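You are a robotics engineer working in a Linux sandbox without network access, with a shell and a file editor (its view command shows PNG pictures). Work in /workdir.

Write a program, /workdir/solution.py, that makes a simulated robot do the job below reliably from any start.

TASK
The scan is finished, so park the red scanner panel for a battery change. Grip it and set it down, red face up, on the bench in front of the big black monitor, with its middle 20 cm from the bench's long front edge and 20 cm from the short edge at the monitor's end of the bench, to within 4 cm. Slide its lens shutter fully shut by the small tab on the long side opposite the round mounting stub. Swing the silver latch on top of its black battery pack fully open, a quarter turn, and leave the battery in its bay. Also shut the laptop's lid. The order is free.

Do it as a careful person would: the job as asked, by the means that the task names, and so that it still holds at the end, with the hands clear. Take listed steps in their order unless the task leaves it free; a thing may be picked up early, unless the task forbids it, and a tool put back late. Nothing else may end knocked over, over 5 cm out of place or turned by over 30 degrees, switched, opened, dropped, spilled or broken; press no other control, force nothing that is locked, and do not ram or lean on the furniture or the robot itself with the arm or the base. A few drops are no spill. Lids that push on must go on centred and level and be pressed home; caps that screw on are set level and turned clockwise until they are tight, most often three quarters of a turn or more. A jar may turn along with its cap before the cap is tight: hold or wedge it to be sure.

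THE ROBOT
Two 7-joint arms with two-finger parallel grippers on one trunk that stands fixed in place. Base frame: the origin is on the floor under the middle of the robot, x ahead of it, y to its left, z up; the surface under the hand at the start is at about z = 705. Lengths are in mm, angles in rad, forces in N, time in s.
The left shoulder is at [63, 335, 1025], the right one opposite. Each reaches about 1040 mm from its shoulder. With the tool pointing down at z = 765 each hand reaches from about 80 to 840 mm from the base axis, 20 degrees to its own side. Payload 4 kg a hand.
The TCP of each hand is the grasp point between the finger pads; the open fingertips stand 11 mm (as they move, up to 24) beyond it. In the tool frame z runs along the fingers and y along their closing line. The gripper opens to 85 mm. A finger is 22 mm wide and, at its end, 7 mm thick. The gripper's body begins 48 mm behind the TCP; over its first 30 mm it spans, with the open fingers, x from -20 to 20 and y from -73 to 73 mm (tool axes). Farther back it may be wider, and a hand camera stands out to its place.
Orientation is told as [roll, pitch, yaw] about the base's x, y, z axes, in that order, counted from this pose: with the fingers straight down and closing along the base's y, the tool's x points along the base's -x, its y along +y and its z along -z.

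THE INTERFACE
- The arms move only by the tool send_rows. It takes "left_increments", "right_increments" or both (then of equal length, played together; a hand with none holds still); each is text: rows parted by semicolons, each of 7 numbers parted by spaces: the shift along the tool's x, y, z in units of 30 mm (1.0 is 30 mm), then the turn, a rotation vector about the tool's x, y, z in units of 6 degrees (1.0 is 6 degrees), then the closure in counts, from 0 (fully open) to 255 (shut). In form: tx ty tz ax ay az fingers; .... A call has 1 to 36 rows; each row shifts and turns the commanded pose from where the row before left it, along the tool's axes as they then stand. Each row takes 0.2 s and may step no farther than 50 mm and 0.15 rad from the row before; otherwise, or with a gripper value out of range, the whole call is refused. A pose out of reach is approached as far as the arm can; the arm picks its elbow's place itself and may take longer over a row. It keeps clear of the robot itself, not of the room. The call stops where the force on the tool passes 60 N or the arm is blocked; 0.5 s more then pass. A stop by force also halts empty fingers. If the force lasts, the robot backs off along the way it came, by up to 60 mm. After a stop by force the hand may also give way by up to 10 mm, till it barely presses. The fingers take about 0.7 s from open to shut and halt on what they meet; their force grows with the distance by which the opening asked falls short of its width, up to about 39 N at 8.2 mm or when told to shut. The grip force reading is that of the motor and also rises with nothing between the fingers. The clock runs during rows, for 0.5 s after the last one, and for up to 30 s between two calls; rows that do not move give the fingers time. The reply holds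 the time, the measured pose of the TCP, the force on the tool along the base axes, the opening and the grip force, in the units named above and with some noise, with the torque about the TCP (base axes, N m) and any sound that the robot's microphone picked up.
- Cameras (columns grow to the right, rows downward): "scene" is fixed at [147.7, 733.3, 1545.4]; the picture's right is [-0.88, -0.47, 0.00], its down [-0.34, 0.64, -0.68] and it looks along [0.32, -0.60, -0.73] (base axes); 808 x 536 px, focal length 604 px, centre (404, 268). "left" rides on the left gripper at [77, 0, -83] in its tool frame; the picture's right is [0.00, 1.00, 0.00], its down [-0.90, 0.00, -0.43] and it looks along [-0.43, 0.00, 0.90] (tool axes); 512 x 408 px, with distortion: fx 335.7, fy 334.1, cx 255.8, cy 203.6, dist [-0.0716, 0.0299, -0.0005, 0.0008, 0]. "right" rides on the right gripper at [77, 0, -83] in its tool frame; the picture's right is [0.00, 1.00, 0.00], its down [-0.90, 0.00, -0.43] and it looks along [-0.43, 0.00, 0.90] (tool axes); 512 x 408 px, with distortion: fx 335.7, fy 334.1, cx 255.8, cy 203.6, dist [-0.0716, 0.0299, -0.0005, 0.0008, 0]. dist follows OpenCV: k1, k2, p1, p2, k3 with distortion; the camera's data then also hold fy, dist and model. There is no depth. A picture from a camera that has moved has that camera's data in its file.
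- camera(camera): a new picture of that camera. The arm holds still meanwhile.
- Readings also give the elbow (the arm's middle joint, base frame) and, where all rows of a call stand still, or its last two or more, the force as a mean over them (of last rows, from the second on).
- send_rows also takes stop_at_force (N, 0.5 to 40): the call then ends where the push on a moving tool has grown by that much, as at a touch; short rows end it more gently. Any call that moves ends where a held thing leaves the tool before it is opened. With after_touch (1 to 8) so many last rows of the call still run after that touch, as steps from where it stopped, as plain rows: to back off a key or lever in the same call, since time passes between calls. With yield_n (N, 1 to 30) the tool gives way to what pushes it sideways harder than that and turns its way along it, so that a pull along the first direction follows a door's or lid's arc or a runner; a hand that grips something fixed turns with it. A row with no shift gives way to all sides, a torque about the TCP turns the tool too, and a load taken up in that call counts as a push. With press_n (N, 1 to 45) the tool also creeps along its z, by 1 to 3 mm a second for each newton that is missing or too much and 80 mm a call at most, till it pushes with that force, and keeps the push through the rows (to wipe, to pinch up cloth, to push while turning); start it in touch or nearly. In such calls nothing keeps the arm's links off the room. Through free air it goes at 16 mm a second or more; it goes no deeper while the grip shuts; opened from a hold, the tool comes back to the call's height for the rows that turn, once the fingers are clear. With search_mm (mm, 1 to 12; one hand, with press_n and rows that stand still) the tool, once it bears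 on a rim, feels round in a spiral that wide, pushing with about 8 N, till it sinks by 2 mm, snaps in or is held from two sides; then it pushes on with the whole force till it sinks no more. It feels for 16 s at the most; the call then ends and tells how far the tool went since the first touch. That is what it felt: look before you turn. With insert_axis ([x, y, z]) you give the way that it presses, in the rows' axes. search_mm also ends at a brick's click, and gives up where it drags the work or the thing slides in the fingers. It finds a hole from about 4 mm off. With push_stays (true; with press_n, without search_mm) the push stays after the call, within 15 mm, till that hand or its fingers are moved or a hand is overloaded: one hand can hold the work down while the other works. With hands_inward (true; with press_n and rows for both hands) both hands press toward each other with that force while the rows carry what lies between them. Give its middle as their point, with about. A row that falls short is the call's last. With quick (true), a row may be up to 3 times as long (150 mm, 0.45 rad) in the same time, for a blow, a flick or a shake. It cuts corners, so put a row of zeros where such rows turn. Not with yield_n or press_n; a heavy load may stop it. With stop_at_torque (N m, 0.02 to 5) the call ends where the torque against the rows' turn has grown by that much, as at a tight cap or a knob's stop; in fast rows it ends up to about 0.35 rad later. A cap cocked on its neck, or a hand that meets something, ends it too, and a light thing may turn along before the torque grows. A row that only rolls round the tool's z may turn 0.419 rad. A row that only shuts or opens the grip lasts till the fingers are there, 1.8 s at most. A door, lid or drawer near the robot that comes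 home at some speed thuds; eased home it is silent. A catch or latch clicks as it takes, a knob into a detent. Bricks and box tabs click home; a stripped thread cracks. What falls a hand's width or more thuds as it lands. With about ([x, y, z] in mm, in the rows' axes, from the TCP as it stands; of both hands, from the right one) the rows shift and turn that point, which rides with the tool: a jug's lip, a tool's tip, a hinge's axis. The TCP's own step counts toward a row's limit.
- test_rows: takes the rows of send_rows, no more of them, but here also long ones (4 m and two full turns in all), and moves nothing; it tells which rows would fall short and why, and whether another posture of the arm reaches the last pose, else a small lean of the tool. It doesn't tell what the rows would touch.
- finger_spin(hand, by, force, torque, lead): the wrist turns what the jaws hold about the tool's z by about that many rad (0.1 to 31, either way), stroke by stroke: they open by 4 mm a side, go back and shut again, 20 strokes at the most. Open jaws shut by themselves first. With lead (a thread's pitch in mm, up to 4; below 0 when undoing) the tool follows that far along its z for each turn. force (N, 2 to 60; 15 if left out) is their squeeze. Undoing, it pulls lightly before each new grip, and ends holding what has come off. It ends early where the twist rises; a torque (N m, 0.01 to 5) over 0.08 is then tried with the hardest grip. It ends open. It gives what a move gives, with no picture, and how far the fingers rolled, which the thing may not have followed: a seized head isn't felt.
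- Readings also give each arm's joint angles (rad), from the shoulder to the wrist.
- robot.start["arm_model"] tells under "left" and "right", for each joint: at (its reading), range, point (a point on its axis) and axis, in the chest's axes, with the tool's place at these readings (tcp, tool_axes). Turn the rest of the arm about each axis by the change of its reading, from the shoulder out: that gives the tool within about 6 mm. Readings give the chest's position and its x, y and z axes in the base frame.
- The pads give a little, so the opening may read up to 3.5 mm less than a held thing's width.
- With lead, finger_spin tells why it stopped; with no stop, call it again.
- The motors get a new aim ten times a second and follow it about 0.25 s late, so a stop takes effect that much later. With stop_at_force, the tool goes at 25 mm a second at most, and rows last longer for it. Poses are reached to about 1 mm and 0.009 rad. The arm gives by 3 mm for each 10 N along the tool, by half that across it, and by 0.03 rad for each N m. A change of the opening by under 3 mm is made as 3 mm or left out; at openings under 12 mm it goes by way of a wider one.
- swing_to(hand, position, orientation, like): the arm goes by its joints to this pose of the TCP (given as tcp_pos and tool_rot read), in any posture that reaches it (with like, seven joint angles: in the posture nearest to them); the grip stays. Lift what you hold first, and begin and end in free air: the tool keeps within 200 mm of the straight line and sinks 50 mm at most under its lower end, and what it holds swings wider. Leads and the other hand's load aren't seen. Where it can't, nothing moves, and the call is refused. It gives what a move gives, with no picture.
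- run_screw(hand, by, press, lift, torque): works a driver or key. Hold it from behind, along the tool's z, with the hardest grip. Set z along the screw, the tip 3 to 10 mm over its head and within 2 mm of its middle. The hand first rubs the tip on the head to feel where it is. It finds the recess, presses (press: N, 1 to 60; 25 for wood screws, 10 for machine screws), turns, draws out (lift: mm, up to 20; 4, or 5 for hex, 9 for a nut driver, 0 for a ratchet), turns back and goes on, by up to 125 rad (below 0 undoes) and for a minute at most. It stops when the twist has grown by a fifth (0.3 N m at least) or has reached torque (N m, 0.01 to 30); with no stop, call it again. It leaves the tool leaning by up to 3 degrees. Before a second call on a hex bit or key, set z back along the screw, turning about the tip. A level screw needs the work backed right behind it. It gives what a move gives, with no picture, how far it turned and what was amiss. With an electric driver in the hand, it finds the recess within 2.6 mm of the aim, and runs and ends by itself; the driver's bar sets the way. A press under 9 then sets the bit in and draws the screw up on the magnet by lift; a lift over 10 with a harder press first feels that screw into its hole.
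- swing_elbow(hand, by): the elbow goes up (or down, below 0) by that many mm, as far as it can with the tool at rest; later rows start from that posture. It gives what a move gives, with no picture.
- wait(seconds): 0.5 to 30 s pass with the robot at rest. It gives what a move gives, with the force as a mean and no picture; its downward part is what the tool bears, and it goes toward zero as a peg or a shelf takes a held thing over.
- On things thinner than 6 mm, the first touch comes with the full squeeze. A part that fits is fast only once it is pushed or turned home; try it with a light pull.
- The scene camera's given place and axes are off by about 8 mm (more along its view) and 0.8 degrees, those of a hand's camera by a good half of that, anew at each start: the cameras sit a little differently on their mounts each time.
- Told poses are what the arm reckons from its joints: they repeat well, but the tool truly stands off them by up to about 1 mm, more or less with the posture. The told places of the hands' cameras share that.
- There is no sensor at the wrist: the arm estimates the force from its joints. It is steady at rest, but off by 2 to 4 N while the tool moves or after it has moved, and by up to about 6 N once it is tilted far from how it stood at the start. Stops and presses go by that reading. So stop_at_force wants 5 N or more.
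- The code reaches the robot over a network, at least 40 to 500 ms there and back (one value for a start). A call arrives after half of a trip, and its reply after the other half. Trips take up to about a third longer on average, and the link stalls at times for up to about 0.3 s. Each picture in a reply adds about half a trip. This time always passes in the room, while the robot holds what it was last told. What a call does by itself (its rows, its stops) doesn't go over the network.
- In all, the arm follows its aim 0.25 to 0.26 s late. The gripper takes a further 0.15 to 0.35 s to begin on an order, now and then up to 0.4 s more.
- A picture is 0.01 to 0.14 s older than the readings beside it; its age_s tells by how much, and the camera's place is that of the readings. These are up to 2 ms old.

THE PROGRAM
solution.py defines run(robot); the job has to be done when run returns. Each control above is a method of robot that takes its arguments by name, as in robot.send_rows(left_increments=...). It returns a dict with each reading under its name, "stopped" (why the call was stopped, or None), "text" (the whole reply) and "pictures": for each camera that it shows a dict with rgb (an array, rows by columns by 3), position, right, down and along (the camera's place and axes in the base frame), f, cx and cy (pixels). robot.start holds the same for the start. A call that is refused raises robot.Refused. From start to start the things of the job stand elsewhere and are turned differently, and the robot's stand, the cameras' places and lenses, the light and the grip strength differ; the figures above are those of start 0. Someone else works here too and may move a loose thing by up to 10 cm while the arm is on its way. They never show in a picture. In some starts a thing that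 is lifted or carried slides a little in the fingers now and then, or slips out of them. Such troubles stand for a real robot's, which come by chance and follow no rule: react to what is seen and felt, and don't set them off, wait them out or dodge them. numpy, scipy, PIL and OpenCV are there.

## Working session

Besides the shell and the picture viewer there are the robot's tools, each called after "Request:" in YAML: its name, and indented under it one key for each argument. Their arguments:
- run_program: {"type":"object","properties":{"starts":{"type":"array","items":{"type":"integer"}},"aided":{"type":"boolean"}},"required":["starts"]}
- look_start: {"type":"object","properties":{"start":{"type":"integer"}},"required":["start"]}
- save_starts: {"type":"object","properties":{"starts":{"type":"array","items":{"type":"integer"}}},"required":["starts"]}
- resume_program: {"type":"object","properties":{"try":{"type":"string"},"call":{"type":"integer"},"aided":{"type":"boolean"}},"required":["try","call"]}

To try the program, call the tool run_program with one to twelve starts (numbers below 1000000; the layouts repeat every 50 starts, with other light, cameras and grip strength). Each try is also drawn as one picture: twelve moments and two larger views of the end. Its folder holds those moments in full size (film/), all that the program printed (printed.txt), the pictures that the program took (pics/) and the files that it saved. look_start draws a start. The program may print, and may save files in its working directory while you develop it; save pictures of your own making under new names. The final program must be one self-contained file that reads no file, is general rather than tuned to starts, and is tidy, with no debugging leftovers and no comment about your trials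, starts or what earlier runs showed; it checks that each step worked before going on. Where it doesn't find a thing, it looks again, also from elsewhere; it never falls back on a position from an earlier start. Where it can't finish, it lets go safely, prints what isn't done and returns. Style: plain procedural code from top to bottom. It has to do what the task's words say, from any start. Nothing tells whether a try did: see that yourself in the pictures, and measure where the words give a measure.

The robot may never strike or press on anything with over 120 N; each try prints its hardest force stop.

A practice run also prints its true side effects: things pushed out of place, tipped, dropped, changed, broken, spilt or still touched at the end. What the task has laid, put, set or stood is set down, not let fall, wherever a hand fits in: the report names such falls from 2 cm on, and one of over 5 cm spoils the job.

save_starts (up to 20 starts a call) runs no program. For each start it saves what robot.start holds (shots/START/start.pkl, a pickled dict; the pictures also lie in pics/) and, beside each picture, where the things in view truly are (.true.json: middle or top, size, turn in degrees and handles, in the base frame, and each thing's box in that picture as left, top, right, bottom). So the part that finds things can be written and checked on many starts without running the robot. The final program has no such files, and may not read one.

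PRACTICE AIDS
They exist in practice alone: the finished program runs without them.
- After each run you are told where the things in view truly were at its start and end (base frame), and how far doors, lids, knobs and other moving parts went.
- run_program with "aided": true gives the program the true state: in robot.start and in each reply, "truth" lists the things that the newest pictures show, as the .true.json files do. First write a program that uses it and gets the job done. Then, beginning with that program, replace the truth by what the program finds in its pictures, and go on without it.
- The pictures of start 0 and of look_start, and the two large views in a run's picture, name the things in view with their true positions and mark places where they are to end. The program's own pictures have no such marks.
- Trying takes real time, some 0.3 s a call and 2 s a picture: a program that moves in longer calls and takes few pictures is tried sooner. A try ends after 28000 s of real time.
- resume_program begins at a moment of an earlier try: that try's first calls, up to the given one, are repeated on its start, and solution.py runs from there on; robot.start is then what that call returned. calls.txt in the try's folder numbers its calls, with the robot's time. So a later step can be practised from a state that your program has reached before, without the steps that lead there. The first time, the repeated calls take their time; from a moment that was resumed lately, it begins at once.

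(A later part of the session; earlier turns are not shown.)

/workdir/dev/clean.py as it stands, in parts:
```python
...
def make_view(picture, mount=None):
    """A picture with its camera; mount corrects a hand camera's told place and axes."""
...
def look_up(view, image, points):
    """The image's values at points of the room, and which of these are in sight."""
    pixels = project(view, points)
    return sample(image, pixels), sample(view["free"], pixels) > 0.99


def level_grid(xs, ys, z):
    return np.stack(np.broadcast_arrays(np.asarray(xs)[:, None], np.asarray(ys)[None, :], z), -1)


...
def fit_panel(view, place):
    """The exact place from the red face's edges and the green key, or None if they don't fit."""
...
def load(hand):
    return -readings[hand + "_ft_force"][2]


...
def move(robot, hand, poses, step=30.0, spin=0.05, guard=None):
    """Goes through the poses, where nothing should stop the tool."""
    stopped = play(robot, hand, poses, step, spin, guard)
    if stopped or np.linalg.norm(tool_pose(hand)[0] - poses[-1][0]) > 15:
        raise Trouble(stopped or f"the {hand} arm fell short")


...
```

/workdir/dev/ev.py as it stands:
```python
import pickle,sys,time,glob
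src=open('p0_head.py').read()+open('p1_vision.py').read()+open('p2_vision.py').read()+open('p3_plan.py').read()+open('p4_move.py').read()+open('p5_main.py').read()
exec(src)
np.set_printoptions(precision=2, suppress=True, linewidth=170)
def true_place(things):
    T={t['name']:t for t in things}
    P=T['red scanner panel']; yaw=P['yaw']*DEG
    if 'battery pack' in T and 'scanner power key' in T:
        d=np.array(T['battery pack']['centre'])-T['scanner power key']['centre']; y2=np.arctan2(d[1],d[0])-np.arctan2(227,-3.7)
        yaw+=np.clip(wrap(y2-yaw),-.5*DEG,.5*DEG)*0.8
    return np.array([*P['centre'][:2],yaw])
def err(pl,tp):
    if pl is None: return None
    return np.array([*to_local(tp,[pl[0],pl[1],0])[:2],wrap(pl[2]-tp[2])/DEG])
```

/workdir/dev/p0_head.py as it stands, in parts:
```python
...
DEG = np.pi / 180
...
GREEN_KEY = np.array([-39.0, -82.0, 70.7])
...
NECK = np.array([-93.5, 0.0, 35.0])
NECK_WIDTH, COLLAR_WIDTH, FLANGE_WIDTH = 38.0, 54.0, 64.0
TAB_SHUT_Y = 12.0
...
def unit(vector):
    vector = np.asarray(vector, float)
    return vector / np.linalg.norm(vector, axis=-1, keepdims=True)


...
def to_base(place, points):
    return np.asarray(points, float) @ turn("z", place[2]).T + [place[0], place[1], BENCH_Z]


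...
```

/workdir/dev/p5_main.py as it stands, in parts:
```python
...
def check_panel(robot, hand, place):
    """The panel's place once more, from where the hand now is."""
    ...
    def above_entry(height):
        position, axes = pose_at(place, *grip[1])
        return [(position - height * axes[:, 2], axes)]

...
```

```bash
cd /workdir/dev; cat p3_plan.py p4_move.py
```

```text
# ---------------------------------------------------------------- reach and planning

def tool_axes(yaw, pitch=0.0, roll=0.0):
    """Fingers down and closing along y at this yaw, then pitched about y and rolled about x."""
    return turn("x", roll) @ turn("y", -pitch) @ turn("z", yaw) @ TOOL_DOWN


def pose_at(place, position, axes):
    return to_base(place, position), turn("z", place[2]) @ axes


def looking_pose(eye, target, yaw):
    along = unit(np.subtract(target, eye))
    down = unit(np.cross(along, turn("z", yaw)[:, 1]))
    axes = np.column_stack([np.cross(down, along), down, along]) @ CAMERA_AXES.T
    return eye - axes @ CAMERA_PLACE, axes


def posture(hand, position, axes):
    """The seven joint angles for tool poses, with the elbow up."""
    wrist = position - WRIST_TO_TCP * axes[..., 2] - SHOULDER[hand]
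    span = np.linalg.norm(wrist, axis=-1)
    heading = np.arctan2(wrist[..., 1], wrist[..., 0])
    elbow = np.arccos(np.clip((span ** 2 - UPPER_ARM ** 2 - FOREARM ** 2) / (2 * UPPER_ARM * FOREARM), -1, 1))
    shoulder = np.arccos(wrist[..., 2] / span) - np.arctan2(FOREARM * np.sin(elbow),
                                                           UPPER_ARM + FOREARM * np.cos(elbow))
    forearm = turn("z", heading) @ turn("y", shoulder + elbow)
    bend = np.swapaxes(forearm, -1, -2) @ axes
    side = SIDE[hand]
    return np.stack([-side * heading, shoulder, 0 * span, elbow,
                     side * np.arctan2(bend[..., 1, 2], bend[..., 0, 2]),
                     np.arccos(np.clip(bend[..., 2, 2], -1, 1)),
                     side * np.arctan2(-bend[..., 2, 1], bend[..., 2, 0])], -1)


def strain(joints):
    """How near a run of postures comes to the joints' ends: 1 at an end, 0.8 if well clear."""
    nearness = np.abs(joints - [0, 0, 0, 1.4, 0, 0, 0]) / [2.5, 2.2, 3, 1.13, 2.5, 2.04, 3.05]
    jump = np.abs(np.diff(joints, axis=-2)).max((-1, -2), initial=0) > np.pi
    return np.maximum(nearness.max((-1, -2)), 0.8) + jump


def easiest_first(runs, hands=tuple(SIDE)):
    """Pairs of a hand and a run of poses, sorted by the arm's strain and its way to the run."""
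    def cost(option):
        hand, poses = option
        joints = np.array([posture(hand, *pose) for pose in poses])
        way = np.abs(joints[0] - readings[hand + "_joint angles"]).sum()
        return strain(joints) + 0.01 * way + 0.04 * is_parked(hand)
    return sorted(itertools.product(hands, runs), key=cost)[:4]


def neck_poses(yaw, roll):
    """Hover, entry, holding and hanging poses on the stub's neck, in the panel's frame.

    Leaning away from the panel wedges the fingers between the stub's flange and collar,
    so that the panel hangs level.
    """
    entry, hold = tool_axes(yaw, 4 * DEG, roll), tool_axes(yaw, 13 * DEG, roll)
    hang = turn("y", -3 * DEG) @ hold
    depth = 4 - 13 * abs(roll)
    return [(NECK + (depth - 200) * entry[:, 2], entry), (NECK + depth * entry[:, 2], entry),
            (NECK + depth * hold[:, 2], hold), (NECK + depth * hang[:, 2] + CARRY_HEIGHT * UP, hang)]


def can_lift(hand, places):
    balance = places[..., :2] + (turn("z", places[..., 2]) @ BALANCE)[..., :2]
    return np.linalg.norm(balance - SHOULDER[hand][:2], axis=-1) < LOADED_REACH


def carrying_pose(hand, place, grip):
    """The panel hangs where the arm can lift it; farther out it slides on the bench."""
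    return pose_at(place, *grip[3 if can_lift(hand, place) else 2])


def routes(start, goal, anchor, laptop):
    """Runs of places that bring the panel's anchor to the goal, clear of laptop and robot, and their costs."""
    progress = np.linspace(0, 1, 21)
    outline = np.linspace(PANEL_CORNERS[:-1], PANEL_CORNERS[1:], 8).reshape(-1, 3)
    found, costs = [], []
    for crosswise, askew in itertools.product((-90, 90), (0, -12, 12, -24, 24)):
        yaw = goal[2] + (crosswise + askew) * DEG
        end = to_base([*goal[:2], yaw], -anchor)
        short_turn = wrap(yaw - start[2])
        for sweep, lane, turning in itertools.product(
                (short_turn, short_turn - np.copysign(2 * np.pi, short_turn)),
                (end[0] - 25, end[0], start[0]), ((0, 1), (0, 0.5), (0.4, 1))):
            route = np.column_stack([np.interp(progress, (0, 0.2, 0.8, 1), (start[0], lane, lane, end[0])),
                                     np.interp(progress, (0, 1), (start[1], end[1])),
                                     np.interp(progress, turning, (start[2], start[2] + sweep))])
            points = np.array([to_base(place, outline) for place in route])
            x, y, _ = np.moveaxis(to_local(laptop, points), -1, 0)
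            gaps = np.minimum(np.maximum(LAPTOP_FRONT - x, np.abs(y) - LAPTOP_SIDE),
                              points[..., 0] - STAND_FRONT).min(1)
            if abs(sweep) < 1.6 * np.pi and gaps.min() >= min(15, gaps[0]):
                found.append(route)
                costs.append(0.01 * abs(sweep) + 0.001 * abs(askew) - 0.001 * min(gaps[1:].min(), 30))
    return np.reshape(found, (-1, len(progress), 3)), np.array(costs)


def carry_plans(start, goal, laptop):
    """For each way to hold the panel its best route, the easiest first: (hand, poses, grip, route).

    A route ends at the goal, or between the shoulders, where the other hand can take over.
    """
    places, costs = routes(start, goal, PANEL_MIDDLE, laptop)
    relay = np.array([goal[0] - 20, 0.0, goal[2]])
    if np.linalg.norm(to_base(start, BALANCE)[:2] - relay[:2]) > 50:
        relay_places, relay_costs = routes(start, relay, BALANCE, laptop)
        places, costs = np.concatenate([places, relay_places]), np.append(costs, relay_costs + 0.12)
    if len(places) == 0:
        return []
    turned = turn("z", places[..., 2])
    origins = places * [1, 1, 0] + BENCH_Z * UP
    plans = []
    for hand, yaw, roll in itertools.product(SIDE, (0, np.pi), np.array([0, -9, 9, -18, 18]) * DEG):
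        grip = neck_poses(yaw, roll)
        approach = [posture(hand, *pose_at(start, *pose)) for pose in grip[:3]]
        carry = posture(hand, origins + turned @ grip[3][0], turned @ grip[3][1])
        strains = strain(np.concatenate([np.broadcast_to(approach, (len(carry), 3, 7)), carry], 1))
        sliding = np.sqrt(np.mean(~can_lift(hand, places), 1))
        totals = np.where(strains < 0.98, strains + costs + sliding, np.inf)
        if np.isfinite(totals.min()):
            route = places[totals.argmin()]
            poses = [pose_at(start, *pose) for pose in grip[:3]]
            poses += [carrying_pose(hand, place, grip) for place in route]
            cost = totals.min() + 0.25 * abs(roll) + 0.005 * is_parked(hand)
            plans.append((cost, hand, poses, grip, route))
    return [plan[1:] for plan in sorted(plans, key=lambda plan: plan[0])]


# ---------------------------------------------------------------- moving and looking

def tool_pose(hand):
    axes = Rotation.from_euler("xyz", readings[hand + "_tool_rot"]).as_matrix() @ TOOL_DOWN
    return np.array(readings[hand + "_tcp_pos"], float), axes


def raised(pose, height):
    return pose[0] + height * UP, pose[1]


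def is_parked(hand):
    return np.linalg.norm(tool_pose(hand)[0] - REST[hand]) < 30


def load(hand):
    return -readings[hand + "_ft_force"][2]


def rows_through(hand, poses, step, spin):
    position, axes = aims[hand]
    rows = []
    for target, target_axes in poses:
        shift, twist = target - position, Rotation.from_matrix(axes.T @ target_axes).as_rotvec()
        count = int(max(np.linalg.norm(shift) / step, np.linalg.norm(twist) / spin)) + 1
        for _ in range(count):
            numbers = np.append(axes.T @ shift / 30, twist / (6 * DEG)) / count
            rows.append(" ".join(f"{number:.4f}" for number in numbers) + f" {closure[hand]}")
            axes = axes @ Rotation.from_rotvec(twist / count).as_matrix()
        position = target
    return rows


def play(robot, hand, poses, step, spin, force=None):
    """Plays rows through the poses; tells why they were stopped, or None."""
    rows = rows_through(hand, poses, step, spin)
    limit = {} if force is None else {"stop_at_force": force}
    for first in range(0, len(rows), 36):
        readings.update(robot.send_rows(**{hand + "_increments": "; ".join(rows[first:first + 36])}, **limit))
        if readings["stopped"]:
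            break
    aims[hand] = tool_pose(hand) if readings["stopped"] else poses[-1]
    return readings["stopped"]


def move(robot, hand, poses, step=30.0, spin=0.05, guard=None):
    """Goes through the poses, where nothing should stop the tool."""
    stopped = play(robot, hand, poses, step, spin, guard)
    if stopped or np.linalg.norm(tool_pose(hand)[0] - poses[-1][0]) > 15:
        raise Trouble(stopped or f"the {hand} arm fell short")


def feel(robot, hand, pose, force, step=1.0):
    """Creeps toward the pose; tells whether the tool met something."""
    return play(robot, hand, [pose], step, 0.05, force) is not None


def set_fingers(robot, hand, counts):
    if closure[hand] != counts:
        closure[hand] = counts
        play(robot, hand, [aims[hand]] * 4, 1.0, 0.05)
    return readings[hand + "_gripper_width"]


def let_go(robot, hand):
    """Takes the open hand up into free air; shut and empty fingers open only when they are up."""
    if readings[hand + "_gripper_width"] > 20:
        set_fingers(robot, hand, OPEN)
    rise = max(BENCH_Z + CLEAR_HEIGHT - aims[hand][0][2], 80 * (closure[hand] != OPEN))
    if rise > 10:
        play(robot, hand, [raised(aims[hand], rise)], 20.0, 0.05)
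    set_fingers(robot, hand, OPEN)


def swing(robot, hand, pose):
    let_go(robot, hand)
    orientation = Rotation.from_matrix(pose[1] @ TOOL_DOWN).as_euler("xyz")
    like = np.clip(posture(hand, *pose), -3, 3)
    readings.update(robot.swing_to(hand=hand, position=pose[0].tolist(),
                                   orientation=orientation.tolist(), like=like.tolist()))
    aims[hand] = tool_pose(hand) if readings["stopped"] else pose
    if readings["stopped"]:
        raise Trouble(readings["stopped"])


def rest(robot, hand):
    if not is_parked(hand):
        swing(robot, hand, (REST[hand], tool_axes(-130 * DEG * SIDE[hand])))


def begin(robot, options):
    """Swings to the first pose of the first option whose hand reaches all of its poses."""
    for option in options:
        hand, poses = option[:2]
        rest(robot, "left" if hand == "right" else "right")
        try:
            swing(robot, hand, poses[0])
        except robot.Refused:
            continue
        rows = "; ".join(rows_through(hand, poses, 1000.0, np.pi))
        if len(poses) == 1 or "fall short" not in robot.test_rows(**{hand + "_increments": rows})["text"]:
            return option
    raise Trouble("out of reach")


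def take_view(robot, hand):
    """A picture with the fingers open; each one also refines the camera's mount."""
    picture = robot.camera(camera=hand)["pictures"][hand]
    finger_pictures[hand].append(np.asarray(picture["rgb"], np.float32).max(2))
    mount = fit_mount(picture, np.mean(finger_pictures[hand], 0))
    if mount is not None:
        mounts[hand] = mount
    return make_view(picture, mounts[hand])


def look(robot, eye, target, yaws, hands=tuple(SIDE)):
    hand, _ = begin(robot, easiest_first([[looking_pose(eye, target, yaw)] for yaw in yaws], hands))
    return take_view(robot, hand)
```

```bash
cd /workdir/dev; cat p5_main.py
```

```text
# ---------------------------------------------------------------- the laptop and the bench

def find_laptop(robot):
    for x, y, yaw in ((670, 210, np.pi), (760, 120, np.pi), (600, 300, np.pi), (800, 200, 0)):
        view = look(robot, np.array([x - 170.0, y - 20, 1260]), (x, y, BENCH_Z), [yaw], ["left"])
        laptop = fit_laptop(view)
        if laptop is not None:
            return laptop
    raise Trouble("the laptop is not in sight")


def find_goal(robot, laptop):
    for x, y, yaw in ((-480, 150, np.pi), (-540, 230, np.pi / 2), (-450, 80, -np.pi / 2)):
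        target = to_base(laptop, [x, y, 0])
        goal = fit_goal(look(robot, target + [0, -40, 520], target, [yaw], ["left"]), laptop)
        if goal is not None:
            return goal
    raise Trouble("the bench's edges are not in sight")


def look_at_lid(robot, laptop):
    eye, target = to_base(laptop, [(-430, -40, 530), (-100, 0, 90)])
    return lid_angle(look(robot, eye, target, laptop[2] + np.array([0, np.pi]), ["left"]), laptop)


def lid_poses(laptop, angle, yaw):
    """The shut fingers' way from above the lid to behind it, and along its arc."""
    def pose(angle, radius, behind):
        axes = tool_axes(yaw, min(0.6 * angle, 1.0))
        return pose_at(laptop, on_lid(angle, radius, behind) - SHUT_TIP * axes[:, 2], axes)
    start = angle + 9 * DEG
    return ([pose(start, 370, -150), pose(start, 315, 14)]
            + [pose(along, 240, 14) for along in np.linspace(start, 3 * DEG, 16)])


def shut_lid(robot, laptop):
    angle = look_at_lid(robot, laptop) or np.pi / 2
    hand, poses = begin(robot, easiest_first([lid_poses(laptop, angle, yaw) for yaw in (0, np.pi)], ["left"]))
    set_fingers(robot, hand, SHUT)
    move(robot, hand, poses[1:2])
    move(robot, hand, poses[2:3], guard=10)
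    for first in range(3, len(poses), 5):
        move(robot, hand, poses[first:first + 5], guard=15)
    touched = feel(robot, hand, raised(poses[-1], -32), 8)
    gap = tool_pose(hand)[0][2] - SHUT_TIP - (BENCH_Z + HINGE[2] + LID_BACK)
    if not touched or gap > 4 or look_at_lid(robot, laptop) is not None:
        raise Trouble("the lid did not come home")
    return True


# ---------------------------------------------------------------- the panel

def find_panel(robot):
    """The panel's place and a view from above; looks first where it should be, then all along the bench."""
    for spot in list(panel_spots):
        for aside in ((0, 0), (0, 0), (-40, 30), (30, -40)):
            view = look(robot, spot + [*aside, 450], spot + RED_TOP * UP, np.arange(12) * np.pi / 6)
            place = rough_panel(view)
            if place is None:
                break
            looked_at, spot = spot, to_base(place, OVERVIEW_SPOT)
            place = fit_panel(view, place)
            if place is not None and np.linalg.norm(spot - looked_at) < 50:
                expect_panel(place)
                return place, view
    raise Trouble("the panel is not in sight")


def expect_panel(place):
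    panel_spots[:-4] = [to_base(place, OVERVIEW_SPOT)]


def check_panel(robot, hand, place):
    """The panel's place once more, from where the hand now is."""
    view = take_view(robot, hand)
    place = fit_panel(view, place)
    if place is None:
        raise Trouble("the panel is not where it was")
    return place, view


def holds_neck(hand):
    return abs(readings[hand + "_gripper_width"] - NECK_WIDTH) < 4


def bears_panel(hand):
    """Whether the hand feels the panel's whole weight and moment."""
    moment = np.hypot(*readings[hand + "_torque"][:2])
    return load(hand) / PANEL_WEIGHT + moment / PANEL_MOMENT > 1.4


def grip_neck(robot, hand, place, grip):
    """Shuts the fingers on the stub's neck; gives the panel's place as last seen and felt."""
    def above_entry(height):
        position, axes = pose_at(place, *grip[1])
        return [(position - height * axes[:, 2], axes)]

    place, _ = check_panel(robot, hand, place)
    move(robot, hand, above_entry(125))
    place, _ = check_panel(robot, hand, place)
    move(robot, hand, above_entry(45), guard=6)
    for _ in range(4):
        move(robot, hand, above_entry(0), guard=8)
        width = set_fingers(robot, hand, LOOSE)
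        if width < NECK_WIDTH + 9:
            break
        set_fingers(robot, hand, OPEN)
        on_flange = width > (FLANGE_WIDTH + COLLAR_WIDTH) / 2
        place = np.append(to_base(place, [3 if on_flange else -3, 0, 0])[:2], place[2])
    else:
        raise Trouble("the fingers are not round the stub's neck")
    move(robot, hand, [pose_at(place, *grip[2])], spin=0.03)
    set_fingers(robot, hand, SHUT)
    if not holds_neck(hand):
        raise Trouble("the fingers did not shut on the stub's neck")
    return place


def carry(robot, hand, grip, route):
    stages = [route[:1]] + [route[first:first + 5] for first in range(1, len(route), 5)]
    for stage, step in zip(stages, [5.0] + [15.0] * len(stages)):
        stopped = play(robot, hand, [carrying_pose(hand, place, grip) for place in stage], step, 0.05)
        sagging = can_lift(hand, stage[-1]) and not bears_panel(hand)
        if stopped or sagging or not holds_neck(hand):
            raise Trouble(stopped or "the panel does not hang in the fingers")


def set_down(robot, hand, grip):
    """Lowers the panel where it is to the height at which it was gripped, and lets go."""
    position, axes = aims[hand]
    heading = (axes @ grip[3][1].T)[:, 0]
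    yaw = np.arctan2(heading[1], heading[0])
    place = np.append((position - turn("z", yaw) @ grip[3][0])[:2], yaw)
    expect_panel(place)
    if readings[hand + "_gripper_width"] > 20:
        unloaded = raised(pose_at(place, *grip[2]), -3)
        play(robot, hand, [unloaded] * 4, 2.5, 0.05, np.clip(load(hand), 0, 25) + 10)
    let_go(robot, hand)


def park_panel(robot, goal, laptop):
    """True if the panel lies at the goal; else carries it there or nearer, low over the bench."""
    place, _ = find_panel(robot)
    if np.linalg.norm(to_base(place, PANEL_MIDDLE)[:2] - goal[:2]) < 15:
        return True
    hand, _, grip, route = begin(robot, carry_plans(place, goal, laptop))
    place = grip_neck(robot, hand, place, grip)
    try:
        carry(robot, hand, grip, [place, *route[1:]])
    finally:
        set_down(robot, hand, grip)
    return False


def push_home(robot, hand, poses):
    """Lowers the shut fingers and pushes through the poses, the last of which lies beyond the end stop."""
    set_fingers(robot, hand, SHUT)
    move(robot, hand, [(np.append(poses[0][0][:2], BENCH_Z + CLEAR_HEIGHT), poses[0][1])], spin=0.1)
    move(robot, hand, [(np.append(poses[0][0][:2], BENCH_Z + 160), poses[0][1])])
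    move(robot, hand, poses[:1], guard=6)
    move(robot, hand, poses[1:-1], guard=12)
    feel(robot, hand, poses[-1], 7)
    position, axes = tool_pose(hand)
    move(robot, hand, [(position + 5 * unit(poses[-2][0] - poses[-1][0]), axes)])
    let_go(robot, hand)


def shutter_poses(place, tab_y, yaw):
    touching = 4 + PUSHER_HALF_THICKNESS
    return [pose_at(place, (143, y + touching, 36 + SHUT_TIP), tool_axes(yaw))
            for y in (tab_y + 12, TAB_SHUT_Y + 8, TAB_SHUT_Y - 10)]


def shut_shutter(robot):
    """True if the shutter is shut; else pushes its tab home."""
    place, _ = find_panel(robot)
    eye, target = to_base(place, [(265, 28, 320), (80, 28, 60)])
    runs = [[looking_pose(eye, target, place[2] + yaw)] + shutter_poses(place, 46, yaw) for yaw in (0, np.pi)]
    hand, poses = begin(robot, easiest_first(runs))
    yaw = np.pi * (poses[-1][1][:, 1] @ turn("z", place[2])[:, 1] < 0)
    place, view = check_panel(robot, hand, place)
    tab_y = tab_position(view, place)
    if tab_y is None:
        raise Trouble("the shutter's tab is not in sight")
    if tab_y < TAB_SHUT_Y + 2.5:
        return True
    push_home(robot, hand, shutter_poses(place, tab_y, yaw))
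    return False


def latch_poses(place, yaw):
    def touching(angle):
        behind = 3 + PUSHER_HALF_WIDTH * abs(np.cos(angle)) + PUSHER_HALF_THICKNESS * abs(np.sin(angle))
        return on_latch(angle, 41, -behind, 107 + SHUT_TIP)
    way = [touching(angle) for angle in np.arange(-15, 76, 10) * DEG] + [touching(np.pi / 2) - [0, 10, 0]]
    return [pose_at(place, point, tool_axes(yaw)) for point in way]


def open_latch(robot):
    """True if the latch is fully open; else swings it open by its fin."""
    place, view = find_panel(robot)
    if latch_angle(view, place) > 85 * DEG:
        return True
    runs = [latch_poses(place, yaw) for yaw in (0, np.pi)]
    hand, poses = begin(robot, easiest_first([[raised(run[0], 130)] + run for run in runs]))
    yaw = np.pi * (poses[-1][1][:, 1] @ turn("z", place[2])[:, 1] < 0)
    place, _ = check_panel(robot, hand, place)
    push_home(robot, hand, latch_poses(place, yaw))
    return False


# ---------------------------------------------------------------- the job

def see_to(robot, tries, step, *arguments):
    """Repeats a step until it gives a result; None if it never does."""
    for _ in range(tries):
        try:
            result = step(robot, *arguments)
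            if result is not False:
                return result
        except (Trouble, robot.Refused) as trouble:
            print(f"{step.__name__}: {trouble}")
            for hand in SIDE:
                let_go(robot, hand)
    return None


def run(robot):
    readings.update(robot.start)
    for hand in SIDE:
        aims[hand] = tool_pose(hand)
        finger_pictures[hand].append(np.asarray(robot.start["pictures"][hand]["rgb"], np.float32).max(2))

    laptop = see_to(robot, 2, find_laptop)
    goal = None if laptop is None else see_to(robot, 2, find_goal, laptop)
    done = {"shutting the lid": laptop is not None and see_to(robot, 3, shut_lid, laptop)}

    # The second round looks everything over, and mends what has changed meanwhile.
    for _ in range(2):
        done["parking the panel"] = goal is not None and see_to(robot, 10, park_panel, goal, laptop)
        done["shutting the shutter"] = see_to(robot, 5, shut_shutter)
        done["opening the latch"] = see_to(robot, 5, open_latch)

    for hand in SIDE:
        see_to(robot, 2, rest, hand)
    missing = [name for name, worked in done.items() if not worked]
    print("Not done: " + ", ".join(missing) if missing else "All done.")
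```

```bash
cd /workdir/dev; cat rp.py; ps aux | grep rp.py | head; nproc; ls ../runs | tail -40; cat devtail.py
```

```text
"""replay logged views with perturbations"""
exec(open('ev.py').read())
import re
from multiprocessing import Pool
rng=np.random.default_rng(1)
def perturb(rgb,kind):
    a=np.asarray(rgb,np.float32)
    if kind=='dark': a=a*0.6
    if kind=='bright': a=a*1.35
    if kind=='warm': a=a*[1.12,1,0.85]
    if kind=='cool': a=a*[0.88,1,1.15]
    if kind=='green': a=a*[0.94,1.07,0.94]
    if kind=='blur': a=cv2.GaussianBlur(a,(0,0),1.2)
    if kind=='noise': a=a+rng.normal(0,6,a.shape)
    return np.clip(a,0,255).astype(np.uint8)
def one(arg):
    d,kind=arg
    D=pickle.load(open(d+'/log.pkl','rb')); calls={}; idx=None
    for l in open(d+'/log.txt'):
        m=re.search(r'camera (\d+)',l)
        if m: idx=int(m[1]); calls[idx]=[]
        m=re.match(r'\s*[\d.]+     (fit_laptop|fit_goal|lid_angle|rough_panel|fit_panel|tab_position|latch_angle) (.*)',l)
        if m: calls[idx].append((m[1],m[2]))
    fp={h:[perturb(D['start']['pictures'][h]['rgb'],kind).astype(np.float32).max(2)] for h in SIDE}; mt={h:np.zeros(6) for h in SIDE}
    T={t['name']:t for t in D['start']['truth']}; res=[]; laptop=None; place=None
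    for i,v in enumerate(D['views']):
        T.update({t['name']:t for t in v['truth']})
        h=v['hand']; p=dict(v['pic'],rgb=perturb(v['pic']['rgb'],kind)); fp[h].append(p['rgb'].astype(np.float32).max(2))
        m=fit_mount(p,np.mean(fp[h],0))
        if m is not None: mt[h]=m
        res.append(('mount',i,m is not None,None))
        view=make_view(p,mt[h]); names=[c[0] for c in calls[i]]
        for n,old in calls[i]:
            if n=='fit_laptop':
                r=fit_laptop(view); pv=T['laptop lid']['pivot']
                res.append((n,i,r is not None,None if r is None else np.linalg.norm(r[:2]-pv[:2]))); laptop=r if r is not None else np.array([pv[0],pv[1],3*DEG])
            if n=='fit_goal':
                r=fit_goal(view,laptop); B=np.array(T['bench space in front of the monitor']['top'][:2])-[10,20]
                res.append((n,i,r is not None,None if r is None else np.linalg.norm(r[:2]-B)))
            if n=='lid_angle':
                r=lid_angle(view,laptop); now=T['laptop lid']['now']
                res.append(('lid_open' if now>30 else 'lid_shut',i,(r is None)==(now<30),None if r is None else abs(r/DEG-now)))
                r=fit_laptop(view); pv=T['laptop lid']['pivot']
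                res.append(('refit_open' if now>30 else 'refit_shut',i,r is not None,None if r is None else np.linalg.norm(r[:2]-pv[:2])))
            if n=='rough_panel' and old!='None':
                r=rough_panel(view); tp=true_place(T.values()); e=err(r,tp)
                res.append((n,i,r is not None and abs(e[2])<20,None if r is None else np.linalg.norm(e[:2]))); place=r if r is not None else tp
            if n=='fit_panel' and old!='None':
                tp=true_place(T.values()); r=fit_panel(view,place if 'rough_panel' in names else tp+[2,-2,.01]); e=err(r,tp)
                res.append((n if 'rough_panel' in names else 'check_tab' if 'tab_position' in names else 'check',i,r is not None,None if r is None else np.linalg.norm(e[:2]))); place=r if r is not None else tp
            if n=='tab_position':
                r=tab_position(view,place); now=T['lens shutter']['now']
                res.append(('tab_open' if now>5 else 'tab_shut',i,r is not None,None if r is None else abs(r-12-now)))
            if n=='latch_angle':
                r=latch_angle(view,place)/DEG; now=T['battery latch']['now']
                res.append(('latch_open' if now>5 else 'latch_shut',i,(r>85)==(now>85),abs(r-now)))
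    return [(d[-11:],)+r for r in res]
if __name__=='__main__':
    dirs=[d for p in sys.argv[1].split(',') for d in sorted(glob.glob('../runs/%s_*'%p))]
    for kind in sys.argv[2:]:
        with Pool() as P: R=sum(P.map(one,[(d,kind) for d in dirs]),[])
        print('==',kind)
        for n in dict.fromkeys(r[1] for r in R):
            rr=[r for r in R if r[1]==n]; e=[r[4] for r in rr if r[4] is not None and r[3]]; bad=[(r[0].split('start')[1],r[2]) for r in rr if not r[3]]
            if kind=='none' or bad or (e and max(e)>{'fit_laptop':16,'refit_open':16,'refit_shut':16,'fit_goal':14,'rough_panel':14,'latch_open':4,'lid_open':4,'tab_shut':1.8}.get(n,5)): print(f'  {n:12s} n={len(rr)} mean {np.mean(e) if e else 0:.1f} max {max(e) if e else 0:.1f} bad {len(bad)} {bad[:8]}')
agent     3580  0.0  0.0   4320  2636 ?        S    20:42   0:00 grep rp.py
2
004_start4
005_start4
006_start13
006_start17
006_start5
006_start7
007_start4
008_start10
008_start4
008_start7
009_start10
009_start4
009_start7
010_start10
011_start10
011_start24
011_start7
012_start0
012_start1
012_start11
012_start14
012_start16
012_start2
012_start3
012_start5
012_start6
012_start9
013_start12
013_start13
013_start15
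013_start17
013_start18
013_start19
013_start20
013_start23
013_start29
013_start8
014_start12
014_start21
014_start23


# ---- development logging
import pickle, time, traceback
_LOG = []; _VIEWS = []
def _fmt(v):
    if isinstance(v, (np.ndarray, list, tuple)):
        try: return np.array2string(np.asarray(v, float), precision=3, suppress_small=True, max_line_width=300)
        except Exception: return str(v)
    return str(v)
def _log(*a): _LOG.append("%6.1f " % readings.get("clock", 0) + " ".join(_fmt(x) for x in a))
_T = {}
class _Spy:
    def __init__(self, robot): self.r = robot; self.start = robot.start; self.Refused = robot.Refused
    def __getattr__(self, name):
        def call(**kw):
            try: r = getattr(self.r, name)(**kw)
            except self.r.Refused as e:
                _log("REFUSED", name, str(e)[:200]); raise
            if name == "camera":
                for t in r.get("truth", []): _T[t["name"]] = t
                p = r["pictures"][kw["camera"]]
                _VIEWS.append(dict(hand=kw["camera"], pic=p, truth=r.get("truth"), clock=readings["clock"]))
                P = _T.get("red scanner panel", {})
                _log("  camera", len(_VIEWS) - 1, kw["camera"], "truth", P.get("centre"), P.get("yaw"), P.get("tilt"), [_T.get(k, {}).get("now") for k in ("lens shutter", "battery latch", "laptop lid")])
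            elif name == "test_rows": _log("  test", r["text"][:250])
            else:
                h = kw.get("hand") or ("left" if "left_increments" in kw else "right")
                _LOG.append("%6.1f   %s %s %s %s F%s T%s w%s q%s %s %s %s" % (r["clock"], name[:5], h, r[h + "_tcp_pos"], r[h + "_tool_rot"], r[h + "_ft_force"], r[h + "_torque"], r[h + "_gripper_width"], np.round(r[h + "_joint angles"], 1), kw.get("stop_at_force", ""), (r["stopped"] or "")[:110], [l for l in r["text"].split("\n") if "heard" in l] or ""))
            return r
        return call
def _wrap(name):
    f = globals()[name]
    def g(*a, **k):
        if name in _STEPS: _log("==", name)
        try: r = f(*a, **k)
        except Trouble as e:
            if name in _STEPS: _log("TROUBLE", name, e)
            raise
        if name == "fit_mount" and r is not None: _log("   ", name, np.r_[r[:3], r[3:] / DEG])
        elif name in ("lid_angle", "latch_angle") and r is not None: _log("   ", name, round(r / DEG, 1))
        elif name in ("fit_panel", "rough_panel", "fit_laptop", "fit_goal") and r is not None: _log("   ", name, np.r_[r[:2], r[2] / DEG].round(1))
        else: _log("   ", name, r)
        return r
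    g.__name__ = name; globals()[name] = g
_STEPS = ("find_laptop", "find_goal", "shut_lid", "park_panel", "shut_shutter", "open_latch")
for _n in _STEPS + ("fit_mount", "fit_panel", "rough_panel", "fit_laptop", "fit_goal", "lid_angle", "latch_angle", "tab_position"): _wrap(_n)
_run = run
def run(robot):
    try: _run(_Spy(robot))
    finally:
        open("log.txt", "w").write("\n".join(_LOG) + "\n")
        pickle.dump(dict(views=_VIEWS, start=robot.start), open("log.pkl", "wb"))
```

```bash
cd /workdir/dev; cat x3.py; cat sm.py; cat sheet.py; cat lg.sh; ls /workdir; ls /workdir/shots | head -60
```

```text
def _run(robot):
    readings.update(robot.start)
    for hand in SIDE:
        aims[hand] = tool_pose(hand)
        finger_pictures[hand].append(np.asarray(robot.start["pictures"][hand]["rgb"], np.float32).max(2))
    place,_=find_panel(robot)
    T={t['name']:t for t in robot.start['truth']}; P=T['red scanner panel']; tp=np.array([*P['centre'][:2],P['yaw']*DEG])
    for yaw in (0,np.pi):
      for roll in (0,18*DEG):
        grip=neck_poses(yaw,roll)
        try: hand,_=begin(robot,easiest_first([[pose_at(place,*p) for p in grip[:2]]],['right']))
        except Trouble: continue
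        for hgt in (200,150,125,100):
            p,a=pose_at(place,*grip[1]); move(robot,hand,[(p-hgt*a[:,2],a)])
            r=fit_panel(take_view(robot,hand),place)
            _log('RES',round(yaw),round(roll/DEG),hgt,None if r is None else np.r_[to_local(tp,[r[0],r[1],0])[:2],wrap(r[2]-tp[2])/DEG].round(1))
        if yaw==0 and roll==0:
            for dx in (-10,-8,-6,-4,4,6,8,10):
                move(robot,hand,[pose_at(tp,grip[1][0]+[dx,0,0],grip[1][1])],guard=8)
                _log('RES dx',dx,set_fingers(robot,hand,LOOSE)); set_fingers(robot,hand,OPEN)
        move(robot,hand,[pose_at(place,*grip[0])])
import sys,glob,re
for d in sorted(glob.glob('/workdir/runs/%s_*'%sys.argv[1])):
    L=open(d+'/log.txt').read().split('\n')
    print(d.split('/')[-1],len(L),'lines')
    for l in L:
        if 'TROUBLE' in l or 'REFUSED' in l or 'fall short' in l or 'heard' in l or (re.search(r'(fit_\w+|rough_panel|tab_position) None',l)) or ('stopped in' in l and 'changed by' not in l): print('   ',l[:230])
import sys,pickle,numpy as np,cv2
L=pickle.load(open(f'/workdir/runs/{sys.argv[1]}/log.pkl','rb'))['views']
idx=[int(a) for a in sys.argv[2:]] or list(range(len(L)))
ims=[]
for i in idx:
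    im=np.ascontiguousarray(L[i]['pic']['rgb']).copy(); cv2.putText(im,str(i),(5,25),0,0.9,(255,255,0),2); ims.append(im)
n=4 if len(ims)>3 else len(ims)
ims+=[np.zeros_like(ims[0])]*(-len(ims)%n)
cv2.imwrite('/tmp/a.png',np.vstack([np.hstack(ims[i:i+n]) for i in range(0,len(ims),n)])[:,:,::-1])
#!/bin/bash
# lg.sh RUN from-pattern [lines]
awk "/$2/{f=1} f" /workdir/runs/$1/log.txt | grep -v "fit_mount\|test every\|rough_panel" | head -${3:-60} | cut -c1-${4:-200}
dev
pics
runs
shots
solution.py
start0
0
1
10
11
12
13
14
15
16
17
18
19
2
20
21
22
23
24
25
26
27
28
29
3
4
5
6
7
8
9
```

```bash
cd /workdir/dev; cat ev.py; cat > k1.py <<'EOF'
exec(open('ev.py').read())
import re
for d in sorted(glob.glob('../runs/01[23]_*')):
    D=pickle.load(open(d+'/log.pkl','rb'))
    T={t['name']:t for t in D['start']['truth']}
    out=[]
    for i,v in enumerate(D['views']):
        T.update({t['name']:t for t in v['truth']})
        if i<4: continue
        view=make_view(v['pic'],np.zeros(6))
        tp=true_place(T.values())
        pl=fit_panel(view,tp)
        if pl is None: continue
        rgb=cv2.GaussianBlur(view['rgb'],(0,0),1.0)
        ring=GREEN_KEY+level_grid(np.arange(-4,4.1),np.arange(-4,4.1),0).reshape(-1,3)
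        c,seen=look_up(view,rgb,to_base(pl,ring))
        if not seen.all(): continue
        c=np.median(c,0)
        out.append((v['hand'][0],c.round().astype(int).tolist(),round(float((c[1]-max(c[0],c[2]))/(c[0]+c[1])),2)))
    o=sorted(out,key=lambda x:x[2])
    print(d[-8:],o[0],o[-1])
EOF
python3 k1.py
```

```text
import pickle,sys,time,glob
src=open('p0_head.py').read()+open('p1_vision.py').read()+open('p2_vision.py').read()+open('p3_plan.py').read()+open('p4_move.py').read()+open('p5_main.py').read()
exec(src)
np.set_printoptions(precision=2, suppress=True, linewidth=170)
def true_place(things):
    T={t['name']:t for t in things}
    P=T['red scanner panel']; yaw=P['yaw']*DEG
    if 'battery pack' in T and 'scanner power key' in T:
        d=np.array(T['battery pack']['centre'])-T['scanner power key']['centre']; y2=np.arctan2(d[1],d[0])-np.arctan2(227,-3.7)
        yaw+=np.clip(wrap(y2-yaw),-.5*DEG,.5*DEG)*0.8
    return np.array([*P['centre'][:2],yaw])
def err(pl,tp):
    if pl is None: return None
    return np.array([*to_local(tp,[pl[0],pl[1],0])[:2],wrap(pl[2]-tp[2])/DEG])
2_start0 ('l', [54, 94, 47], 0.27) ('l', [56, 113, 48], 0.34)
2_start1 ('l', [110, 153, 95], 0.17) ('l', [56, 107, 45], 0.32)
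_start11 ('l', [125, 173, 115], 0.16) ('l', [60, 119, 51], 0.33)
_start14 ('l', [135, 180, 117], 0.14) ('l', [87, 157, 71], 0.29)
_start16 ('l', [138, 179, 113], 0.13) ('l', [76, 137, 58], 0.29)
2_start2 ('r', [99, 152, 85], 0.21) ('l', [50, 99, 41], 0.33)
2_start3 ('l', [80, 107, 68], 0.14) ('l', [61, 116, 49], 0.31)
2_start5 ('r', [104, 151, 85], 0.18) ('l', [51, 96, 40], 0.31)
2_start6 ('r', [87, 116, 75], 0.14) ('l', [93, 154, 70], 0.25)
2_start9 ('l', [113, 155, 94], 0.16) ('l', [61, 116, 48], 0.31)
_start12 ('l', [80, 132, 73], 0.24) ('l', [54, 103, 47], 0.31)
_start13 ('r', [112, 165, 89], 0.19) ('l', [64, 122, 52], 0.31)
_start15 ('l', [61, 79, 49], 0.13) ('l', [75, 129, 61], 0.27)
_start17 ('l', [128, 190, 106], 0.19) ('r', [73, 138, 55], 0.31)
_start18 ('l', [111, 153, 101], 0.16) ('l', [71, 136, 60], 0.32)
_start19 ('l', [136, 185, 126], 0.15) ('l', [51, 107, 44], 0.35)
_start20 ('l', [102, 151, 79], 0.19) ('r', [68, 123, 53], 0.29)
_start23 ('r', [124, 183, 106], 0.19) ('l', [50, 91, 39], 0.29)
_start29 ('l', [118, 163, 102], 0.16) ('r', [57, 106, 49], 0.3)
3_start8 ('l', [105, 150, 85], 0.18) ('l', [57, 107, 43], 0.3)
```

```bash
cd /workdir/dev; ls ../runs/013_start8; python3 - <<'EOF'
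import json,glob
t=json.load(open(glob.glob('/workdir/shots/0/pics/*scene.true.json')[0]))
for x in (t if isinstance(t,list) else t.get('things',t)): print(x)
EOF
cat > k2.py <<'EOF'
exec(open('ev.py').read())
for d in sorted(glob.glob('../runs/01[123]_*')):
    D=pickle.load(open(d+'/log.pkl','rb'))
    T={t['name']:t for t in D['start']['truth']}
    for v in D['views']: T.update({t['name']:t for t in v['truth']})
    B=np.array(T['bench space in front of the monitor']['top'][:2]); tp=true_place(T.values())
    out=[]
    for mid in (0,12,30):
        c=to_base(tp,[mid,0,0])[:2]; out+=[round(np.linalg.norm(c-B)),round(np.linalg.norm(c-B+[10,20]))]
    print(d[-8:],B,round(tp[2]/DEG),tp[:2]-B,out)
EOF
python3 k2.py
```

```text
calls.txt
film
film.png
log.pkl
log.txt
pics
printed.txt
solution.py
{'name': 'red scanner panel', 'centre': [379.0, -99.0, 755.0], 'size': [241.0, 320.0, 100.0], 'yaw': -163.0, 'tilt': 0, 'foot_top_z': [705.0, 804.0], 'box': [439, 157, 575, 308]}
{'name': 'bench space in front of the monitor', 'top': [470.0, 230.0, 705.0], 'size': [340.0, 360.0], 'yaw': -90.0}
{'name': 'lens shutter', 'centre': [265.0, -155.0, 742.0], 'handles': [[264.0, -181.0, 742.0]], 'moves': 'slides', 'axis': [0.29, -0.96, 0.0], 'now': 34.0, 'shut_open': [0.0, 34.0], 'box': [575, 210, 581, 224]}
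{'name': 'battery latch', 'centre': [446.0, -167.0, 811.0], 'handles': [[448.0, -173.0, 815.0]], 'moves': 'turns', 'axis': [0.0, 0.0, -1.0], 'pivot': [437.0, -136.0, 804.0], 'now': 0.0, 'shut_open': [0.0, 90.0], 'box': [484, 156, 493, 182]}
{'name': 'laptop lid', 'centre': [920.0, 143.0, 877.0], 'handles': [[886.0, 142.0, 1004.0]], 'moves': 'turns', 'axis': [-0.05, 1.0, 0.0], 'pivot': [953.0, 145.0, 745.0], 'now': 75.0, 'shut_open': [0.0, 110.0], 'box': [84, 45, 253, 280]}
{'name': 'battery pack', 'centre': [452.0, -186.0, 789.0], 'size': [38.0, 84.0, 30.0], 'yaw': -163.0, 'tilt': 0, 'foot_top_z': [774.0, 804.0], 'box': [477, 151, 501, 186]}
{'name': 'scanner power key', 'centre': [382.0, 30.0, 775.0], 'handles': [[382.0, 30.0, 776.0]], 'moves': 'slides', 'axis': [0.0, 0.0, -1.0], 'now': -0.0, 'shut_open': [0.0, 2.0], 'box': [474, 251, 484, 259]}
{'name': 'scanner scan key', 'centre': [394.0, -9.0, 775.0], 'handles': [[394.0, -9.0, 776.0]], 'moves': 'slides', 'axis': [0.0, 0.0, -1.0], 'now': -0.0, 'shut_open': [0.0, 2.0], 'box': [476, 236, 486, 243]}
_start10 [420. 280.] -92 [-5. -6.] [8, 15, 19, 5, 36, 16]
_start24 [470. 280.] -91 [-11.  -8.] [14, 12, 23, 1, 40, 18]
1_start7 [520. 380.] 91 [  1. -32.] [32, 16, 20, 11, 2, 21]
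2_start0 [470. 230.] -89 [-11.  -4.] [12, 16, 19, 4, 36, 14]
2_start1 [420. 280.] 90 [ -7. -31.] [32, 11, 20, 3, 7, 19]
_start11 [470. 230.] 91 [-11. -33.] [35, 13, 24, 2, 12, 17]
_start14 [420. 280.] 90 [ -3. -36.] [36, 17, 24, 8, 7, 16]
_start16 [470. 230.] -90 [-6. -7.] [9, 14, 20, 4, 37, 18]
2_start2 [420. 330.] 90 [ -5. -32.] [32, 13, 21, 5, 6, 19]
2_start3 [420. 280.] 90 [ -6. -34.] [35, 15, 23, 4, 7, 16]
2_start5 [420. 280.] -90 [-9. -7.] [11, 13, 21, 1, 38, 17]
2_start6 [420. 230.] 80 [ -8. -36.] [37, 16, 25, 6, 7, 15]
2_start9 [420. 280.] -91 [-3. -2.] [4, 19, 14, 9, 32, 14]
_start12 [420. 330.] -90 [-7. -3.] [8, 17, 17, 6, 34, 13]
_start13 [470. 330.] 90 [ -4. -33.] [33, 14, 21, 6, 5, 18]
_start15 [420. 230.] -90 [-7. -4.] [8, 16, 17, 5, 35, 14]
_start17 [470. 280.] -91 [ 0. -6.] [6, 17, 18, 10, 36, 19]
_start18 [470. 280.] -91 [-9.  0.] [9, 20, 15, 8, 31, 10]
_start19 [470. 280.] -92 [-10.  -1.] [10, 19, 17, 7, 33, 11]
_start20 [420. 280.] -92 [-9. -7.] [11, 13, 21, 1, 38, 17]
_start23 [470. 230.] -89 [-11.  -9.] [14, 11, 24, 1, 40, 19]
_start29 [420. 230.] -90 [-7. -5.] [9, 15, 18, 4, 36, 15]
3_start8 [420. 230.] 91 [-10. -34.] [35, 14, 24, 2, 11, 16]
```

View /workdir/start0/pics/000_scene.png

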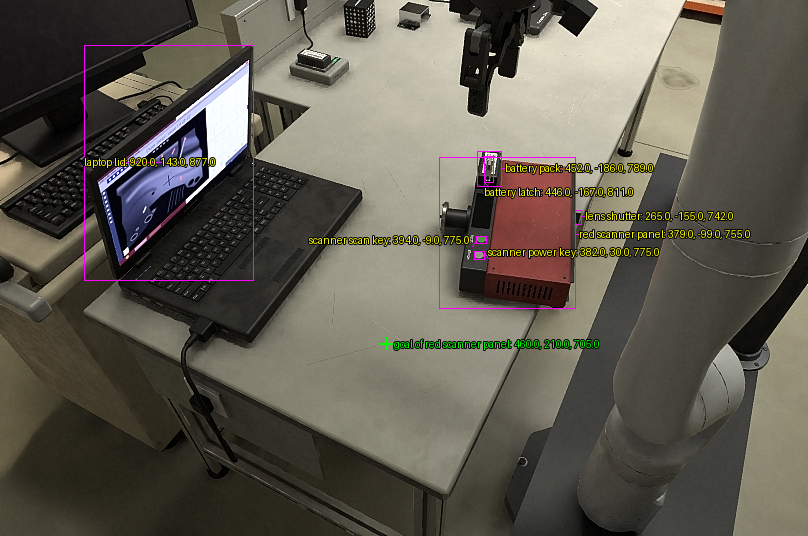

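```bash
cd /workdir/dev; pkill -f rp.py; python3 - <<'EOF'
import re
def sub(f,a,b):
    s=open(f).read(); assert s.count(a)==1,(f,a,s.count(a)); open(f,'w').write(s.replace(a,b))
sub('p0_head.py','NECK_WIDTH, COLLAR_WIDTH, FLANGE_WIDTH = 38.0, 54.0, 64.0','NECK_WIDTH, COLLAR_WIDTH, FLANGE_WIDTH = 38.0, 57.5, 62.5')
sub('p0_head.py','return vector / np.linalg.norm(vector, axis=-1, keepdims=True)','return vector / np.maximum(np.linalg.norm(vector, axis=-1, keepdims=True), 1e-9)')
sub('p5_main.py','''    move(robot, hand, above_entry(125))
    place, _ = check_panel(robot, hand, place)
''','''    move(robot, hand, above_entry(125))
''')
EOF
cat > k3.py <<'EOF'
exec(open('ev.py').read())
A={}
for d in sorted(glob.glob('../runs/01[23]_*')):
    D=pickle.load(open(d+'/log.pkl','rb'))
    T={t['name']:t for t in D['start']['truth']}
    for i,v in enumerate(D['views']):
        T.update({t['name']:t for t in v['truth']})
        if i<4: continue
        view=make_view(v['pic'],np.zeros(6))
        pl=fit_panel(view,true_place(T.values()))
        if pl is None: continue
        ring=GREEN_KEY+level_grid(np.arange(-24,24.1),np.arange(-24,24.1),0).reshape(-1,3)
        for kind,g in dict(none=[1,1,1],warm=[1.12,1,.85],cool=[.88,1,1.15],green=[.94,1.07,.94],mag=[1.06,.94,1.06],dark=[.6,.6,.6]).items():
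            rgb=cv2.GaussianBlur(np.clip(view['rgb']*np.float32(g),0,255),(0,0),1.0)
            c,seen=look_up(view,rgb,to_base(pl,ring))
            if not seen.all(): continue
            r,gg,b=c.T
            ex=gg-(r+b)/2
            rel=np.log(gg+10)-(np.log(r+10)+np.log(b+10))/2
            ms=dict(old=gg-np.maximum(r,b)>0.08*(r+gg)+5, ex9=(ex>0.09*(r+gg)+5), ex7=(ex>0.07*(r+gg)+5), half=ex>0.5*np.percentile(ex,97), rel=rel>(np.percentile(rel,97)+np.median(rel))/2)
            for k,m in ms.items(): A.setdefault((k,kind),[]).append((m.sum(),np.linalg.norm(ring[m].mean(0)-GREEN_KEY) if m.any() else 99))
for k in sorted(A):
    a=np.array(A[k]); print(k,len(a),np.percentile(a[:,0],[0,2,50,98,100]),np.percentile(a[:,1],[50,98,100]))
EOF
python3 k3.py
```

```text
('ex7', 'cool') 227 [274.   284.52 330.   369.44 381.  ] [1.25 5.45 8.23]
('ex7', 'dark') 227 [254.   265.04 304.   340.48 349.  ] [1.24 5.44 8.08]
('ex7', 'green') 227 [335.   355.52 413.   467.4  496.  ] [1.23 5.48 7.55]
('ex7', 'mag') 227 [173.   205.68 273.   320.   323.  ] [1.26 5.47 8.16]
('ex7', 'none') 227 [273.   284.04 327.   366.48 379.  ] [1.25 5.5  8.27]
('ex7', 'warm') 227 [271.   283.12 324.   363.   379.  ] [1.26 5.47 8.23]
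('ex9', 'cool') 227 [252.   266.52 311.   347.96 357.  ] [1.26 5.45 8.17]
('ex9', 'dark') 227 [231.   240.52 286.   323.   332.  ] [1.24 5.47 8.16]
('ex9', 'green') 227 [306.   331.6  378.   423.88 445.  ] [1.28 5.45 8.14]
('ex9', 'mag') 227 [ 84.   155.96 252.   305.48 313.  ] [1.27 5.56 8.14]
('ex9', 'none') 227 [252.   263.04 308.   345.   352.  ] [1.27 5.47 8.17]
('ex9', 'warm') 227 [252.   257.04 304.   343.   351.  ] [1.27 5.48 8.1 ]
('half', 'cool') 227 [223. 232. 250. 263. 269.] [1.26 5.46 8.13]
('half', 'dark') 227 [223. 232. 250. 264. 269.] [1.26 5.47 8.1 ]
('half', 'green') 227 [229.   240.52 263.   278.48 287.  ] [1.28 5.47 8.11]
('half', 'mag') 227 [212.   216.52 234.   253.48 261.  ] [1.27 5.43 8.19]
('half', 'none') 227 [223. 232. 250. 264. 269.] [1.26 5.47 8.1 ]
('half', 'warm') 227 [223.   232.   251.   264.48 269.  ] [1.26 5.47 8.1 ]
('old', 'cool') 227 [191.   246.52 305.   345.48 355.  ] [1.25 5.43 8.17]
('old', 'dark') 227 [181.   205.52 263.   309.48 314.  ] [1.25 5.46 8.19]
('old', 'green') 227 [282.   297.2  347.   408.92 416.  ] [1.24 5.51 8.15]
('old', 'mag') 227 [  0.    54.16 225.   287.48 297.  ] [ 1.3   7.96 99.  ]
('old', 'none') 227 [211.   228.04 284.   331.48 337.  ] [1.25 5.49 8.16]
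('old', 'warm') 227 [  0.    97.24 232.   291.48 299.  ] [ 1.25  7.1  99.  ]
('rel', 'cool') 227 [258.   266.04 289.   306.48 315.  ] [1.26 5.5  8.19]
('rel', 'dark') 227 [255. 264. 286. 303. 309.] [1.27 5.45 8.23]
('rel', 'green') 227 [257.   265.52 288.   306.   313.  ] [1.26 5.5  8.19]
('rel', 'mag') 227 [258.   267.52 290.   307.   316.  ] [1.25 5.51 8.16]
('rel', 'none') 227 [258.   266.04 289.   306.48 315.  ] [1.26 5.5  8.19]
('rel', 'warm') 227 [258.   265.52 288.   306.48 313.  ] [1.26 5.5  8.19]
```

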